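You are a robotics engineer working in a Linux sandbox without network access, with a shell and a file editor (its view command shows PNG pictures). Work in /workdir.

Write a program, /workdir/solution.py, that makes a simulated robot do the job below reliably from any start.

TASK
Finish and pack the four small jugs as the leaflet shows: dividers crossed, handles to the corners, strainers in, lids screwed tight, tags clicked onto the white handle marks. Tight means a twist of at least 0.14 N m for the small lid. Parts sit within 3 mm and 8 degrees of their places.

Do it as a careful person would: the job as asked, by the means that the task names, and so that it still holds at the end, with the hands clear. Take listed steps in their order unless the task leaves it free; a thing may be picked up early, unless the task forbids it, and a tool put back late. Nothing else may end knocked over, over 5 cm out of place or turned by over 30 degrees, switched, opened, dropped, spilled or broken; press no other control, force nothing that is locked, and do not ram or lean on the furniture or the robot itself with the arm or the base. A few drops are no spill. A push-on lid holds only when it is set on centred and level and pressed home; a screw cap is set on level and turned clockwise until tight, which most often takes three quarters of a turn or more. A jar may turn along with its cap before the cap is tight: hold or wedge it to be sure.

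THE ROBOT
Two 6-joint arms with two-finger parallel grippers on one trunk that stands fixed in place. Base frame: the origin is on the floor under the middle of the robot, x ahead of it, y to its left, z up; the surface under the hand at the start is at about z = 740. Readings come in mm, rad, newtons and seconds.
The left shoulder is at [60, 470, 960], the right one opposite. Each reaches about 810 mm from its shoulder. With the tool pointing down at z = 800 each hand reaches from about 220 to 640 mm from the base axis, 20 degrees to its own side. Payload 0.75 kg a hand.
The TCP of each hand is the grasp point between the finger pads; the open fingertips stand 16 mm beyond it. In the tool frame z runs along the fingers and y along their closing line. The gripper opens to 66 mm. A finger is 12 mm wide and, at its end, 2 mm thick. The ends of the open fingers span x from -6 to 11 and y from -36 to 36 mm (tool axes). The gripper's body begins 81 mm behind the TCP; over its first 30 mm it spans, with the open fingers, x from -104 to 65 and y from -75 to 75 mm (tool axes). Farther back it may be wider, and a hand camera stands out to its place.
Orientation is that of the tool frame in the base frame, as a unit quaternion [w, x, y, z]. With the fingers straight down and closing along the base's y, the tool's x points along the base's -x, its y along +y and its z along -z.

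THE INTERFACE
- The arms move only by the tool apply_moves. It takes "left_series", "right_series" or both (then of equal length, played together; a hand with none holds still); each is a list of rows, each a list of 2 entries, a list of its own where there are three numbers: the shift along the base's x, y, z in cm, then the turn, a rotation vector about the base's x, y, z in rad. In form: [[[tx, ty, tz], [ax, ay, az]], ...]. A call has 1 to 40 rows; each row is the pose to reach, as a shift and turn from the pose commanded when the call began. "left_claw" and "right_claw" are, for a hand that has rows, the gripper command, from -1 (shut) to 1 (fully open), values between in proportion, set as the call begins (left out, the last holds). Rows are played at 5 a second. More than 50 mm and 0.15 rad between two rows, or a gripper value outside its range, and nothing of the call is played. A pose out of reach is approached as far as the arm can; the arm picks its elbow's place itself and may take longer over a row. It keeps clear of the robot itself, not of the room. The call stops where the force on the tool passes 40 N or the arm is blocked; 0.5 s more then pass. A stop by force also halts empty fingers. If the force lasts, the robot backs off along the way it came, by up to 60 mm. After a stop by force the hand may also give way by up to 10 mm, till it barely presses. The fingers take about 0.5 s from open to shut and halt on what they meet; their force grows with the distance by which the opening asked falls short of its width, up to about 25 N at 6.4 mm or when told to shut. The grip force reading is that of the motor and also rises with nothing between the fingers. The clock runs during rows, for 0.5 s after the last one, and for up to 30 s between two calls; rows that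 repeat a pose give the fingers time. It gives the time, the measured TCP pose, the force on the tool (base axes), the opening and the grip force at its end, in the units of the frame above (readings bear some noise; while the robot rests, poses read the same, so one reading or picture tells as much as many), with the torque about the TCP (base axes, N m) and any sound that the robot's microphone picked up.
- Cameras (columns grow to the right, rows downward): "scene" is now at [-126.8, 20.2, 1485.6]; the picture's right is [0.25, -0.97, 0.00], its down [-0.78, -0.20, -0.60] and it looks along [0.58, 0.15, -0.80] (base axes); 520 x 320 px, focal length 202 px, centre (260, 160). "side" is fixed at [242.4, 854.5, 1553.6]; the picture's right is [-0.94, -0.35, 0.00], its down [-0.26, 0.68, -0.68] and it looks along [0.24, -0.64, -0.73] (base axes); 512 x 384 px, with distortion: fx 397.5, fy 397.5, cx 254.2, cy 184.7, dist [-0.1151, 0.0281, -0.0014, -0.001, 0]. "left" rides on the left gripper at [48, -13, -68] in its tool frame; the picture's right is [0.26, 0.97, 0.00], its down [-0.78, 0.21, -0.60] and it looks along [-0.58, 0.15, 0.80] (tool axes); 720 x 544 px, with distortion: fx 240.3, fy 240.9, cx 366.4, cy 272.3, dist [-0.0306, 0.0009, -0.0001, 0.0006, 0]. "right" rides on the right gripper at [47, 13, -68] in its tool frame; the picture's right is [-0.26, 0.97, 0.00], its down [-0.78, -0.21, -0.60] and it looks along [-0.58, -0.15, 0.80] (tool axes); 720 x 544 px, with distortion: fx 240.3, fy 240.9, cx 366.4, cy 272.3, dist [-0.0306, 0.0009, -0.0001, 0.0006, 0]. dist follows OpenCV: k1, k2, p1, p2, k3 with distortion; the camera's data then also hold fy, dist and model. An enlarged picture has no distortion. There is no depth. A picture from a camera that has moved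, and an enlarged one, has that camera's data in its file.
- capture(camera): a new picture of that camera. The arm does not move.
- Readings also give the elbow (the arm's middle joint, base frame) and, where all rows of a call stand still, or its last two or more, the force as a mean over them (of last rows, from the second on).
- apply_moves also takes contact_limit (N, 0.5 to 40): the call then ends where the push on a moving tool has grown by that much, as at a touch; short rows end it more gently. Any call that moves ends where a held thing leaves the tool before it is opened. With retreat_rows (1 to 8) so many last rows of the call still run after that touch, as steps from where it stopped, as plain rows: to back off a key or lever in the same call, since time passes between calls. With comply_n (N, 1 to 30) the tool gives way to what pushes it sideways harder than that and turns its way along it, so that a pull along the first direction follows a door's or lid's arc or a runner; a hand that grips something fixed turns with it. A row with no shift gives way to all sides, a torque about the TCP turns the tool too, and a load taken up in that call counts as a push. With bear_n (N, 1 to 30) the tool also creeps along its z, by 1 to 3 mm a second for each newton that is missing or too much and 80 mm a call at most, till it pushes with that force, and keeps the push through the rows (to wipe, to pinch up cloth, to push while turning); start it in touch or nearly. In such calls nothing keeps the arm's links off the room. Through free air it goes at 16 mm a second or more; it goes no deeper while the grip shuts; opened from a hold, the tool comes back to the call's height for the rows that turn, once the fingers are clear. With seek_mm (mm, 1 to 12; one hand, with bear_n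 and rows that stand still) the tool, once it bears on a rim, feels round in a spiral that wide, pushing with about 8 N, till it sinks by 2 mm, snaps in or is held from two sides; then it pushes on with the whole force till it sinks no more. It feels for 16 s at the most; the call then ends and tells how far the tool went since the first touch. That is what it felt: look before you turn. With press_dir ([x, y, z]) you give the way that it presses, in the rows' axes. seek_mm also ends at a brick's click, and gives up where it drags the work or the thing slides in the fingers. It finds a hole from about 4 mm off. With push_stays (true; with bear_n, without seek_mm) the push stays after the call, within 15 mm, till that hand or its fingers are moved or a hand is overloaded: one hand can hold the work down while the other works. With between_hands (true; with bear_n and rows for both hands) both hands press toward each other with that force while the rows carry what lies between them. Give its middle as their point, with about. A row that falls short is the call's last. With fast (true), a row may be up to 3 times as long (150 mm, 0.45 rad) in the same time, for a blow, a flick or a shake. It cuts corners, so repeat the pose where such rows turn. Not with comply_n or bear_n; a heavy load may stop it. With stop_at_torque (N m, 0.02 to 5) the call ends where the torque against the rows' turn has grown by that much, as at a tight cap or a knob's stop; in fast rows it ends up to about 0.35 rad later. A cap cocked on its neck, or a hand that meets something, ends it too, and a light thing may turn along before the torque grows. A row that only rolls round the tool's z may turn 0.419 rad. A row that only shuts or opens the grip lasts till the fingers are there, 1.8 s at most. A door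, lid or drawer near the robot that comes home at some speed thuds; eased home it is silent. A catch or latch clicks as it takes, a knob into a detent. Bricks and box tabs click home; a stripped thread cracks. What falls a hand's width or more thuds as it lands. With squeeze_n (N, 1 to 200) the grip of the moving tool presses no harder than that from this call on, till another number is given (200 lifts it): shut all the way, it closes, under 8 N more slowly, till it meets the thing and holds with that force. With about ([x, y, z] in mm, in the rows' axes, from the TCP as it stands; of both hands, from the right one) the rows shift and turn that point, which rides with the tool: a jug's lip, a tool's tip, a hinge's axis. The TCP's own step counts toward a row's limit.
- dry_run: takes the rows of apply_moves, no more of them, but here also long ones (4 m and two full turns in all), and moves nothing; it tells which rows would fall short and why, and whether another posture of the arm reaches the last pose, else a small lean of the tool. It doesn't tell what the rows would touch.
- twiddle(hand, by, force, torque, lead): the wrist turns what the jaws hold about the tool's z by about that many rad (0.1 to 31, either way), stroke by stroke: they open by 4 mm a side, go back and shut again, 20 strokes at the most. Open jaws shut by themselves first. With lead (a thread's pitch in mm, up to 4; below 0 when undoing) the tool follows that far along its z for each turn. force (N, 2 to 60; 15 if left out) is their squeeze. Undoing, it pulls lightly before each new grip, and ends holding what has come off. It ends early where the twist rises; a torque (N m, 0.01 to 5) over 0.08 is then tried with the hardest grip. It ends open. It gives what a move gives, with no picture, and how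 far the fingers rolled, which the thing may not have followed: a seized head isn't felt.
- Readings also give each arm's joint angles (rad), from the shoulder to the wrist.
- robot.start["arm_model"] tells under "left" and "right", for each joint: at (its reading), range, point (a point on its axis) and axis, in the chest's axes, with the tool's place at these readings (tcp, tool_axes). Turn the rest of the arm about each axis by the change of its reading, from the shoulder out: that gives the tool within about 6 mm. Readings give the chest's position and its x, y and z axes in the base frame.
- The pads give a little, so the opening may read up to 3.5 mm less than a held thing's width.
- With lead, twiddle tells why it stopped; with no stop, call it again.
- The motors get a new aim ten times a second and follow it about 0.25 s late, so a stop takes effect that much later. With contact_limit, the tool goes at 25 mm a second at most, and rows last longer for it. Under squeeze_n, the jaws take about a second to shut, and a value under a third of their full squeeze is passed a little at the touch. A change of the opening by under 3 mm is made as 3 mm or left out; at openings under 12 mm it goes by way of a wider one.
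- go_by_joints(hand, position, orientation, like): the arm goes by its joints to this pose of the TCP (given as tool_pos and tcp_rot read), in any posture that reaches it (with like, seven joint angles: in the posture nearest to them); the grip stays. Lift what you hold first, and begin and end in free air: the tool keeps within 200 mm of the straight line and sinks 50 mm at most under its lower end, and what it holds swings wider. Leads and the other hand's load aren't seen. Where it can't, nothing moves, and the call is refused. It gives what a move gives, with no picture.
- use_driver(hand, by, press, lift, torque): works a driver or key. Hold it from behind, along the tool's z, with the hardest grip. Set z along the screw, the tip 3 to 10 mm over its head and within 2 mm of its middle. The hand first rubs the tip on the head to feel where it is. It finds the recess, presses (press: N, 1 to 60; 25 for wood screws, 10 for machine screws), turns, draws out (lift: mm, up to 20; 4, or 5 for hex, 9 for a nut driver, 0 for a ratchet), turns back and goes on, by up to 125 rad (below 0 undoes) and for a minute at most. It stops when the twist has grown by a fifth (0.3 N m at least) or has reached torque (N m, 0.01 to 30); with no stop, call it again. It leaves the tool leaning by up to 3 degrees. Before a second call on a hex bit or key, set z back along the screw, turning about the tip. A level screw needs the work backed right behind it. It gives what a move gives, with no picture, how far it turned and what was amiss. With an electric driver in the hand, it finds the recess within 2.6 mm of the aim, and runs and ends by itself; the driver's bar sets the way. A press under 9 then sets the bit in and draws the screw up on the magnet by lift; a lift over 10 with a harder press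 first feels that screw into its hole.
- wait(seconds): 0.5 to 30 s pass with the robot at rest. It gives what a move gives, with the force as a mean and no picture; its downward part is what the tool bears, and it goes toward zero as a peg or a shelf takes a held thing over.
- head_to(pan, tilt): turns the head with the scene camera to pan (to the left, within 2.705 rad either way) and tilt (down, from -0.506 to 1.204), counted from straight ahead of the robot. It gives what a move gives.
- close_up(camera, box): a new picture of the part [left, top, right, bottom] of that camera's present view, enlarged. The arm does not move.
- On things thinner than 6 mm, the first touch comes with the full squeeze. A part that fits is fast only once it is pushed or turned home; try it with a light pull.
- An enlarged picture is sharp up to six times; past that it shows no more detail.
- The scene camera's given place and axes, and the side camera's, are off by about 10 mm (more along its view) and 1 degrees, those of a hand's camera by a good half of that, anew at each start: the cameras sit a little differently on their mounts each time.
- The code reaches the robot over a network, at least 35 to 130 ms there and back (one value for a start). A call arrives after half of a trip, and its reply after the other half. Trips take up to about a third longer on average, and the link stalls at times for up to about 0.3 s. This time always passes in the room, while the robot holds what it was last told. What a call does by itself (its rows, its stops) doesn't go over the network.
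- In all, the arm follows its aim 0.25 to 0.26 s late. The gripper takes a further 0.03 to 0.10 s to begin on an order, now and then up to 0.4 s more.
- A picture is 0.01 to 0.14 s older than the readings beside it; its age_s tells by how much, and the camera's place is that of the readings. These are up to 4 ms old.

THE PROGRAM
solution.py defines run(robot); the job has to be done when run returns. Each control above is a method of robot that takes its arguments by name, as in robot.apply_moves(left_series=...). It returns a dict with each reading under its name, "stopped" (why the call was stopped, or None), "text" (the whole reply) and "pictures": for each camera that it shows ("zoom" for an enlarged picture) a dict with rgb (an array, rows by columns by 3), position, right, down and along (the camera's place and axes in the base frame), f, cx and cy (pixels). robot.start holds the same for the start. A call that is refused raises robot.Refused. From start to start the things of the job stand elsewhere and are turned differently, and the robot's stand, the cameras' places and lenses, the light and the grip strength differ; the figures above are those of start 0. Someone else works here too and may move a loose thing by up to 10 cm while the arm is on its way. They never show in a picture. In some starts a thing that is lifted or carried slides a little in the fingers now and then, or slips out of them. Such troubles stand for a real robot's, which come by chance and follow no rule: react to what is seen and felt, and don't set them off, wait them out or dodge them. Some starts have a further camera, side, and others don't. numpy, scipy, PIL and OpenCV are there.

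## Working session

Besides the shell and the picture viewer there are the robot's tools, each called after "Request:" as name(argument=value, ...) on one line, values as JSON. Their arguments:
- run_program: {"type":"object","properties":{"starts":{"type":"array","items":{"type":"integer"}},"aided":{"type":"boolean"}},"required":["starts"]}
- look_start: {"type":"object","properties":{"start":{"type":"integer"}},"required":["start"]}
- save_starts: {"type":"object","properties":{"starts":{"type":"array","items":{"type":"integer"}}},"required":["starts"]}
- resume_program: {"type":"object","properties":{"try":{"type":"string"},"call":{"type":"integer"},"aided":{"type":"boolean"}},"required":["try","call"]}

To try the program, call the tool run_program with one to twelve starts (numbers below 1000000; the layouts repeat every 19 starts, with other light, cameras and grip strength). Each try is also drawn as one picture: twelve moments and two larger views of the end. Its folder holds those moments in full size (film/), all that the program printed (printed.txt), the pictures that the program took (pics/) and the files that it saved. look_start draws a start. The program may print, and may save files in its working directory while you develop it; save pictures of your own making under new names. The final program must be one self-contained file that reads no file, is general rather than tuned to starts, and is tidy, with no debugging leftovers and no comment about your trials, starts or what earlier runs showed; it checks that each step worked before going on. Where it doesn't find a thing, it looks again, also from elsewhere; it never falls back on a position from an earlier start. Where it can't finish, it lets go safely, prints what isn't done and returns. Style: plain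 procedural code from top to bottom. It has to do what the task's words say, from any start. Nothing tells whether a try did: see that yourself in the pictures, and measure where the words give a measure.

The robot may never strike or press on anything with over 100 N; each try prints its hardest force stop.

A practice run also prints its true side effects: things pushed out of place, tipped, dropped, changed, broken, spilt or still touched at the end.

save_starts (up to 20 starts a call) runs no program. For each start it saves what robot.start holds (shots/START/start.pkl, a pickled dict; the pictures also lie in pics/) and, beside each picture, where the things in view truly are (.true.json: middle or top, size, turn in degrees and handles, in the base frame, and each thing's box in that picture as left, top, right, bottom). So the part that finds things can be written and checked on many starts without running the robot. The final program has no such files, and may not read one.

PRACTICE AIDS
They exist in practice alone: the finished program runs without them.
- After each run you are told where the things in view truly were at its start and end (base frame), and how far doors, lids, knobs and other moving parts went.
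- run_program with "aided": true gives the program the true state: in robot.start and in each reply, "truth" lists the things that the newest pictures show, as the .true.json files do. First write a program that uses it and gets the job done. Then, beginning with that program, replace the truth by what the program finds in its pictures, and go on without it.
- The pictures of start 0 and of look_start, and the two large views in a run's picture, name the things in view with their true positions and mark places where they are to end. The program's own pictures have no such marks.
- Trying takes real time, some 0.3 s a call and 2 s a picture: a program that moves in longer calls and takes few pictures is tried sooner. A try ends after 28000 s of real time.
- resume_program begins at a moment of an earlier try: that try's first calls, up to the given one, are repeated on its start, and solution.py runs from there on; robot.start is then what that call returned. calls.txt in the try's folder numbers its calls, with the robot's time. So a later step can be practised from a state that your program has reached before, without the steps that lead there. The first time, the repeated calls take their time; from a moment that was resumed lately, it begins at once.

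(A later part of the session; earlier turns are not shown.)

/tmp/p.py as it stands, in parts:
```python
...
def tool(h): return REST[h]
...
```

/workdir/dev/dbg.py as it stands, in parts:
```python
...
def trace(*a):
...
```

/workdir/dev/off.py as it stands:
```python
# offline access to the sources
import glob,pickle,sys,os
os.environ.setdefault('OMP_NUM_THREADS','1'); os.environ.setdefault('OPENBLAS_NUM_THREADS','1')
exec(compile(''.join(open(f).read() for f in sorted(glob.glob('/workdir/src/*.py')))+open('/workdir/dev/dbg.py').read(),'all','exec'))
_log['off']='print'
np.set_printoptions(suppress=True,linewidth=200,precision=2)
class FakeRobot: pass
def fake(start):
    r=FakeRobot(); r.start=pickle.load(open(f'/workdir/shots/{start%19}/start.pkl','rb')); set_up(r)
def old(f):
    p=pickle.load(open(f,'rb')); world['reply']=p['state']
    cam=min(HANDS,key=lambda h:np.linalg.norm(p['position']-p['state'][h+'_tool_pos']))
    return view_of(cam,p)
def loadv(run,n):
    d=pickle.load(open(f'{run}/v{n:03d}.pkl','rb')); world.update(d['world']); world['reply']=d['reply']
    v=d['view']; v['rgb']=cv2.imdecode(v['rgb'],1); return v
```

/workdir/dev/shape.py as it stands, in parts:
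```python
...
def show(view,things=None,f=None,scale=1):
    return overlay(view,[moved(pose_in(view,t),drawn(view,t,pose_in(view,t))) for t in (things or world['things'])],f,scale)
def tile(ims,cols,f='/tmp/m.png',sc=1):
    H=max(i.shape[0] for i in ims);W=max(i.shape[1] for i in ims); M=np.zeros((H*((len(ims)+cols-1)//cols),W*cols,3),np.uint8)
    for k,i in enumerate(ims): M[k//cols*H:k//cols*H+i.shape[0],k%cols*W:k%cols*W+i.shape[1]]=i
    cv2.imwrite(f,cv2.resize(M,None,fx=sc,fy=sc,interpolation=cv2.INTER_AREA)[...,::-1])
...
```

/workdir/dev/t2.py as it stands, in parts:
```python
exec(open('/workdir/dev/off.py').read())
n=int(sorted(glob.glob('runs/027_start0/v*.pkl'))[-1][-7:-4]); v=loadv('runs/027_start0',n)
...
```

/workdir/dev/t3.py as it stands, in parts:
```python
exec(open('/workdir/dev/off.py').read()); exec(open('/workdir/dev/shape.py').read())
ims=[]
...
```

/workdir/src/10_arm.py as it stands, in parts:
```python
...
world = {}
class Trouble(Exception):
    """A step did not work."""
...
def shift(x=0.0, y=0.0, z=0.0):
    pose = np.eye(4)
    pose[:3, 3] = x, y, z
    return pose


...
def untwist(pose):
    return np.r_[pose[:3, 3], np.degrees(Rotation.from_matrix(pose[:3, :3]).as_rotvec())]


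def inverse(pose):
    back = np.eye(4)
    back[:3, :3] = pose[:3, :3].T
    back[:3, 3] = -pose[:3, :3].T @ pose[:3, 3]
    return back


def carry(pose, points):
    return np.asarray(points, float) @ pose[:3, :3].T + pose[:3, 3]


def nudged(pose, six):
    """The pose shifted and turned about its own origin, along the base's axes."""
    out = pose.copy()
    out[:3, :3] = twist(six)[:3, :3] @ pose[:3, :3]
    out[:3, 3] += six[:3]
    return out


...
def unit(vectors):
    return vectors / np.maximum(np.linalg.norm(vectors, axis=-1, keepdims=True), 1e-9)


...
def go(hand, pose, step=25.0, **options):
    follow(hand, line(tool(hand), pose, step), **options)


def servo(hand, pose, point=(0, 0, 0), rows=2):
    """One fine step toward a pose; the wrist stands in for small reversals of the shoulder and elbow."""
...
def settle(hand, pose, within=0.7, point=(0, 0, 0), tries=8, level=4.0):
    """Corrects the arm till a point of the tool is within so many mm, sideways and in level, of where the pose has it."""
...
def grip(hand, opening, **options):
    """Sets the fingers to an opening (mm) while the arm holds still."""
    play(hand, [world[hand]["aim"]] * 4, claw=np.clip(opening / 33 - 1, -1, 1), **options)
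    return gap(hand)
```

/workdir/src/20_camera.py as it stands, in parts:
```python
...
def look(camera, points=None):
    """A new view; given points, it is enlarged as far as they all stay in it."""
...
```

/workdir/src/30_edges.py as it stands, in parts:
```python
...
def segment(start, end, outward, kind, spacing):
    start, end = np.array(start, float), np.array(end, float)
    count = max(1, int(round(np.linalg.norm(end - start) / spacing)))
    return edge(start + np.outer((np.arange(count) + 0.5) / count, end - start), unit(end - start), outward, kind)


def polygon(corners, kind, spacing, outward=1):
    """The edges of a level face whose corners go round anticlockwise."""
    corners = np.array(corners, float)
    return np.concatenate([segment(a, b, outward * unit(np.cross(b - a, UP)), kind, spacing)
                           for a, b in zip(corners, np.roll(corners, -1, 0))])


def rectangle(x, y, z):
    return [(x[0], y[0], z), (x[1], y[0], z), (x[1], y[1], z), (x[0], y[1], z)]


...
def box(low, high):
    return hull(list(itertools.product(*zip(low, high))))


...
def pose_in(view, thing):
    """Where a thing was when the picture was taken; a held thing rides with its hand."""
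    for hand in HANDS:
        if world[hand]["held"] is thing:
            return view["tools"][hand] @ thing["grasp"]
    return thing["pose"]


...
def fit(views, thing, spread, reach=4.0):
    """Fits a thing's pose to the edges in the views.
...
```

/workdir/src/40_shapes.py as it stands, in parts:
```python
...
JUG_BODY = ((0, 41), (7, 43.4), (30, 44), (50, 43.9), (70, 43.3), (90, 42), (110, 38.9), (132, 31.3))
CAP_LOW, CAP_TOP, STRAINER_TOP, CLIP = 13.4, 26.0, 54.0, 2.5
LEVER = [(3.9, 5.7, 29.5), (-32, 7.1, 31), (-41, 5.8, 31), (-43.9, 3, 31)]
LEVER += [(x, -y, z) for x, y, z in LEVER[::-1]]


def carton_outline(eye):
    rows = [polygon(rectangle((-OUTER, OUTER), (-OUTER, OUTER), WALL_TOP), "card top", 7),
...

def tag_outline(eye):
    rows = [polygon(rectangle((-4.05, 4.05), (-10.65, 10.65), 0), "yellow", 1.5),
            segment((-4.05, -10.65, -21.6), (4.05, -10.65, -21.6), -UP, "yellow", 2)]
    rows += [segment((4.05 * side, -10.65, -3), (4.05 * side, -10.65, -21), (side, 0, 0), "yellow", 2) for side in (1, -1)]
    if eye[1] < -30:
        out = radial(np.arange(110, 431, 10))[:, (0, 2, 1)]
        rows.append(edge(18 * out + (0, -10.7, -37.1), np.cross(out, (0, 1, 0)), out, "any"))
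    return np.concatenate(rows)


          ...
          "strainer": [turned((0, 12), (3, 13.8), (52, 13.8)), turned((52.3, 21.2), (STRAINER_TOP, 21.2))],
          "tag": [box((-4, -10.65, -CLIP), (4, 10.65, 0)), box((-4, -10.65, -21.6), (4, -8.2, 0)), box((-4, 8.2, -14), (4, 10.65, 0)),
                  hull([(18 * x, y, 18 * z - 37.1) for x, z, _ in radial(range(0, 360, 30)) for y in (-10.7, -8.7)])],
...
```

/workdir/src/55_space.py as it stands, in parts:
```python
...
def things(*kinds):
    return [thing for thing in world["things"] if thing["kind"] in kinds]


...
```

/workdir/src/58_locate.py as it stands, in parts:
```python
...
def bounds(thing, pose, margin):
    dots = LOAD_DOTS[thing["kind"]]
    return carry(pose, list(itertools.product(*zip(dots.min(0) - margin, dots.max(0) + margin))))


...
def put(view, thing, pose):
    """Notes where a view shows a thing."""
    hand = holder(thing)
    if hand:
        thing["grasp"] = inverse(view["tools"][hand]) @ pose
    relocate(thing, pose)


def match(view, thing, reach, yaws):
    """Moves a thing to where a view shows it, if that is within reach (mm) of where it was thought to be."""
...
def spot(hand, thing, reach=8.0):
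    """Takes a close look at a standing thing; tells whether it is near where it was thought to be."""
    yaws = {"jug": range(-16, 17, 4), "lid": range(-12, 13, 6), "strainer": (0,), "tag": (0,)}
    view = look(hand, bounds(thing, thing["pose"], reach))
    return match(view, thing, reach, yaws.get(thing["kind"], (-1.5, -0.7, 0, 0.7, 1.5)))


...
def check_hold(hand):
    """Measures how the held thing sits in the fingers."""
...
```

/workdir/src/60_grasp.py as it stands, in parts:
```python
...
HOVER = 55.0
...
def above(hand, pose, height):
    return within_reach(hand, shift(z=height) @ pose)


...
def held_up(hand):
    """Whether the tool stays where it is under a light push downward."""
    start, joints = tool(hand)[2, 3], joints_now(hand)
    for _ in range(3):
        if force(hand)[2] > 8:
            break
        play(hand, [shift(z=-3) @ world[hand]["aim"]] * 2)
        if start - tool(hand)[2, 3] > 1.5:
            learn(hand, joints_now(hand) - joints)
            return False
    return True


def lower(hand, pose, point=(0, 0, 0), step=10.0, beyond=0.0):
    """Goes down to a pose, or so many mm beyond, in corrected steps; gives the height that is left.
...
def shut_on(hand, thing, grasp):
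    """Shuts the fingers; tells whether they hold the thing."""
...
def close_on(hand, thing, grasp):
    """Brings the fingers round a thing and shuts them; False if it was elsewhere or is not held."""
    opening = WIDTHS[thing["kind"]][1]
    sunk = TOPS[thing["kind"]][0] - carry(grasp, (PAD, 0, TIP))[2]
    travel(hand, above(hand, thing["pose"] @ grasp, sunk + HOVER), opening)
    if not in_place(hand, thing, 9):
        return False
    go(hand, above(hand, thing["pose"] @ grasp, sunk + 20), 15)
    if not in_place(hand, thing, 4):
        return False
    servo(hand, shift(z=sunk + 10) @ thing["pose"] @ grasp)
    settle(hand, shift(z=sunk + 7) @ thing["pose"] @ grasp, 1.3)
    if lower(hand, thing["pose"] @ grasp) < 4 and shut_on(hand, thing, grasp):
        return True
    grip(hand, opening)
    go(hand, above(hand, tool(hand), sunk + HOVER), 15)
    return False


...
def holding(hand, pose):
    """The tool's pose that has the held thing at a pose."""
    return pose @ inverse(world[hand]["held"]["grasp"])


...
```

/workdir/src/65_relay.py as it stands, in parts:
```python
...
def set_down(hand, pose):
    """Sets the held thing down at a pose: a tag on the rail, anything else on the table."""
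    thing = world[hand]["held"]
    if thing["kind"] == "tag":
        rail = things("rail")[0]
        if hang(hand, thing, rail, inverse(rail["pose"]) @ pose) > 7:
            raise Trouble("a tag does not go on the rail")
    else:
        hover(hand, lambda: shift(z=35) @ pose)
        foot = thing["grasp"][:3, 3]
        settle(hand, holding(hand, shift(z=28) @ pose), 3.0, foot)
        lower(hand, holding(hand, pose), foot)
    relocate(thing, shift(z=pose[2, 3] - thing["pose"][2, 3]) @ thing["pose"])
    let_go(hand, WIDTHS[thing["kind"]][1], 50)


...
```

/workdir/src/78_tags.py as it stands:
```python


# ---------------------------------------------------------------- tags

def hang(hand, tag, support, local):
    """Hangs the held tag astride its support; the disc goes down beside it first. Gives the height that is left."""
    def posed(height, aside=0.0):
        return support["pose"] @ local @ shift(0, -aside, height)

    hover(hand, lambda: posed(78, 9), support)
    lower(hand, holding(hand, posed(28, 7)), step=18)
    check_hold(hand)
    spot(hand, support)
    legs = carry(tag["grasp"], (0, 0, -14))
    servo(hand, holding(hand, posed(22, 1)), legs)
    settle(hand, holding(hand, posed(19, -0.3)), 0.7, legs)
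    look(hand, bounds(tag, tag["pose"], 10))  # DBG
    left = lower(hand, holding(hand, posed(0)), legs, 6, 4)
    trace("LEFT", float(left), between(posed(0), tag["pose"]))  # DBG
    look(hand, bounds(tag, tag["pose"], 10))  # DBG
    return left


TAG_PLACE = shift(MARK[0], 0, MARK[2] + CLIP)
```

```bash
cd /workdir && python - <<'E'
def sub(p,a,b):
    s=open(p).read(); assert s.count(a)==1,(p,a,s.count(a)); open(p,'w').write(s.replace(a,b))
def between(p,a,b,new):
    s=open(p).read(); i=s.index(a); j=s.index(b,i) if b else len(s); open(p,'w').write(s[:i]+new+s[j:])
p='src/40_shapes.py'
sub(p,'13.4, 26.0, 54.0, 2.5','13.4, 26.0, 54.0, 2.8')
sub(p,'''LEVER += [(x, -y, z) for x, y, z in LEVER[::-1]]
''','''LEVER += [(x, -y, z) for x, y, z in LEVER[::-1]]
CLIP_PROFILE = np.array([(10.65, 0), (10.65, -16), (8.65, -16), (8.65, -CLIP), (-8.65, -CLIP), (-8.65, -21.3),
                         (-10.65, -21.3), (-10.65, 0)])
''')
between(p,'def tag_outline','    if eye[1] < -30:','''def tag_outline(eye):
    rows, near = [polygon(rectangle((-4.1, 4.1), (-10.65, 10.65), 0), "yellow", 1.5)], np.copysign(4.1, eye[0])
    if abs(eye[0]) > 15:
        for a, b in zip(CLIP_PROFILE, CLIP_PROFILE[1:]):
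            rows.append(segment((near, *a), (near, *b), (0, a[1] - b[1], b[0] - a[0]), "yellow", 1.2))
            rows[-1][:, 6:9] = unit(rows[-1][:, 6:9])
''')
sub(p,'box((-4, -10.65, -21.6), (4, -8.2, 0)), box((-4, 8.2, -14), (4, 10.65, 0)),','box((-4, -10.65, -21.3), (4, -8.65, 0)), box((-4, 8.65, -16), (4, 10.65, 0)),')
p='src/60_grasp.py'
between(p,'''    servo(hand, shift(z=sunk + 10) @ thing["pose"] @ grasp)''','''    grip(hand, opening)
    go(hand, above(hand, tool(hand), sunk + HOVER)''','''    for _ in range(3):
        servo(hand, shift(z=sunk + 10) @ thing["pose"] @ grasp)
        settle(hand, shift(z=sunk + 7) @ thing["pose"] @ grasp, 1.3)
        left = lower(hand, thing["pose"] @ grasp)
        trace("AT", thing["kind"], between(thing["pose"] @ grasp, tool(hand)))  # DBG
        if left > -(3 if thing["kind"] in ("lid", "tag") else 6):
            break
        go(hand, above(hand, thing["pose"] @ grasp, sunk + 25), 8)
    if left < 4 and shut_on(hand, thing, grasp):
        return True
''')
p='src/78_tags.py'
between(p,'    legs = ','TAG_PLACE','''    legs = carry(tag["grasp"], (0, 0, -16))
    for lean_on in (1.2, 2.2, 3.2):
        servo(hand, holding(hand, posed(22, 1)), legs)
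        settle(hand, holding(hand, posed(18, -lean_on)), 0.9, legs, 4)
        look(hand, bounds(tag, tag["pose"], 10))  # DBG
        left = lower(hand, holding(hand, posed(0, -0.6 * lean_on)), legs, 6, 4)
        trace("LEFT", float(left), between(posed(0), tag["pose"]))  # DBG
        look(hand, bounds(tag, tag["pose"], 10))  # DBG
        if left < 9:
            return left
        go(hand, holding(hand, posed(30, 3)), 8)
        check_hold(hand)
        spot(hand, support)
    raise Trouble("a tag does not go on the %s" % support["kind"])


''')
sub('src/65_relay.py','''        if hang(hand, thing, rail, inverse(rail["pose"]) @ pose) > 7:
            raise Trouble("a tag does not go on the rail")
''','''        hang(hand, thing, rail, inverse(rail["pose"]) @ pose)
''')
E
cat > /tmp/z.py <<'E'
exec(open('/workdir/dev/off.py').read()); exec(open('/workdir/dev/shape.py').read())
ims=[]
g=loadv('runs/034_start0',118) and world['left']['held']['grasp']; print(untwist(g))
for n in (116,117,118,120,123):
    v=loadv('runs/034_start0',n); t=world['left']['held']
    if t:
        t['grasp']=g
        for _ in range(2):
            pose = pose_in(v, t); nudge, _, found = fit([v], t, (2, 2, 2, 3, 3, 3), 3.5); put(v, t, nudged(pose, nudge))
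        print(t['grasp'][:3,3])
    else:
        t=max(things('tag'),key=lambda t:t['pose'][1,3]); match(v,t,8,(0,))
    ims.append(show(v,[t]))
tile(ims,3,sc=.62)
E
python /tmp/z.py
```

```text
[  -4.26   -0.08    0.65   -0.07 -164.38    0.75]
fit tag [116] [-3.06 -1.48  0.4   0.01 -0.   -0.25] sd [0.1  0.4  0.66 0.15 0.15 0.91] found 83/109
search tag [-3.  -1.5  0.   0.   0.   0. ] 0.46
fit tag [116] [-0.07 -0.03  0.32  0.01 -0.   -0.3 ] sd [0.1  0.41 0.67 0.15 0.15 0.91] found 82/109
match tag [456.94 -17.48 808.4 ] -90.25 0.01 by [-3.06 -1.48  0.4   0.01 -0.   -0.25] found 0.76 0.75
fit tag [117] [-0.63 -0.41  0.09  0.   -0.01  0.04] sd [0.14 0.63 0.73 0.15 0.15 1.16] found 62/102
search tag [-1.5  0.   0.   0.   0.   0. ] 0.42
fit tag [117] [ 0.86 -0.41  0.09  0.   -0.01  0.06] sd [0.14 0.63 0.73 0.15 0.15 1.16] found 63/102
match tag [456.33 -18.   808.3 ] -90.67 0.01 by [-0.63 -0.41  0.09  0.   -0.01  0.04] found 0.61 0.62
fit tag [118] [-0.47  1.79  0.69 -1.53  0.08 -0.17] sd [1.02 1.11 0.9  1.51 1.34 2.14] found 59/82
fit tag [118] [ 0.15  0.23 -0.14 -0.49  0.14 -0.04] sd [1.02 1.11 0.9  1.49 1.32 2.14] found 59/81
[-5.56  1.58  0.43]
fit tag [120] [-0.54  1.59  0.8  -0.99 -0.03  0.01] sd [0.94 1.   0.84 1.45 1.34 1.98] found 69/82
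fit tag [120] [ 0.04  0.07 -0.02 -0.32  0.26  0.02] sd [0.94 1.01 0.84 1.44 1.32 1.98] found 70/82
[-5.21  1.48  0.13]
fit tag [123] [-0.47  1.82  0.63 -0.24 -0.71  0.75] sd [0.75 0.98 0.74 1.46 1.2  1.96] found 64/81
fit tag [123] [ 0.23  0.34 -0.24  0.01 -0.03  0.16] sd [0.72 0.95 0.71 1.43 1.18 1.94] found 64/81
[-5.72  1.57  0.78]
```

View /tmp/m.png

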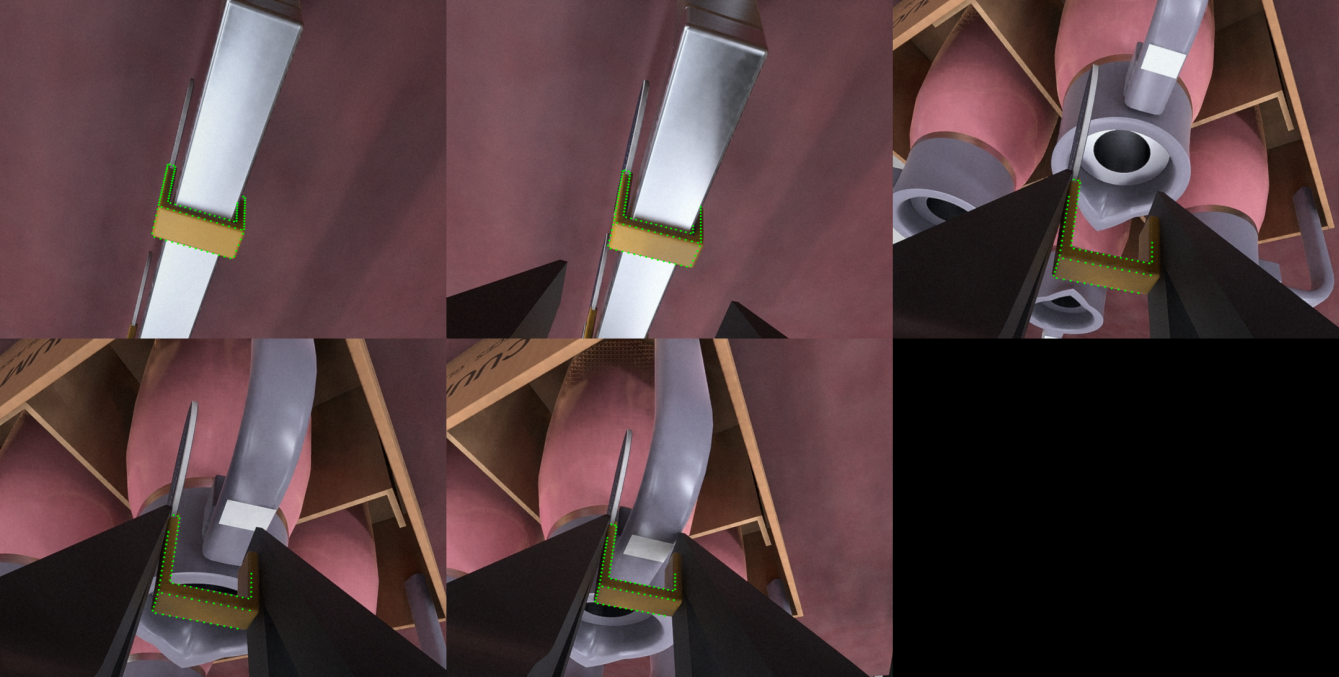

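```bash
cd /workdir; ls; wc -l src/*.py
```

```text
dev
lg.sh
lg2.sh
lt.sh
mk.py
mont.py
pics
runs
shots
solution.py
src
start0
sv.py
tr.py
  350 src/10_arm.py
  149 src/20_camera.py
  251 src/30_edges.py
  158 src/40_shapes.py
   68 src/45_find.py
   52 src/50_calibrate.py
  112 src/55_space.py
  158 src/58_locate.py
  197 src/60_grasp.py
   83 src/65_relay.py
   51 src/68_carton.py
   58 src/70_dividers.py
   66 src/72_jugs.py
   25 src/74_strainers.py
  112 src/76_lids.py
   30 src/78_tags.py
 1920 total
```

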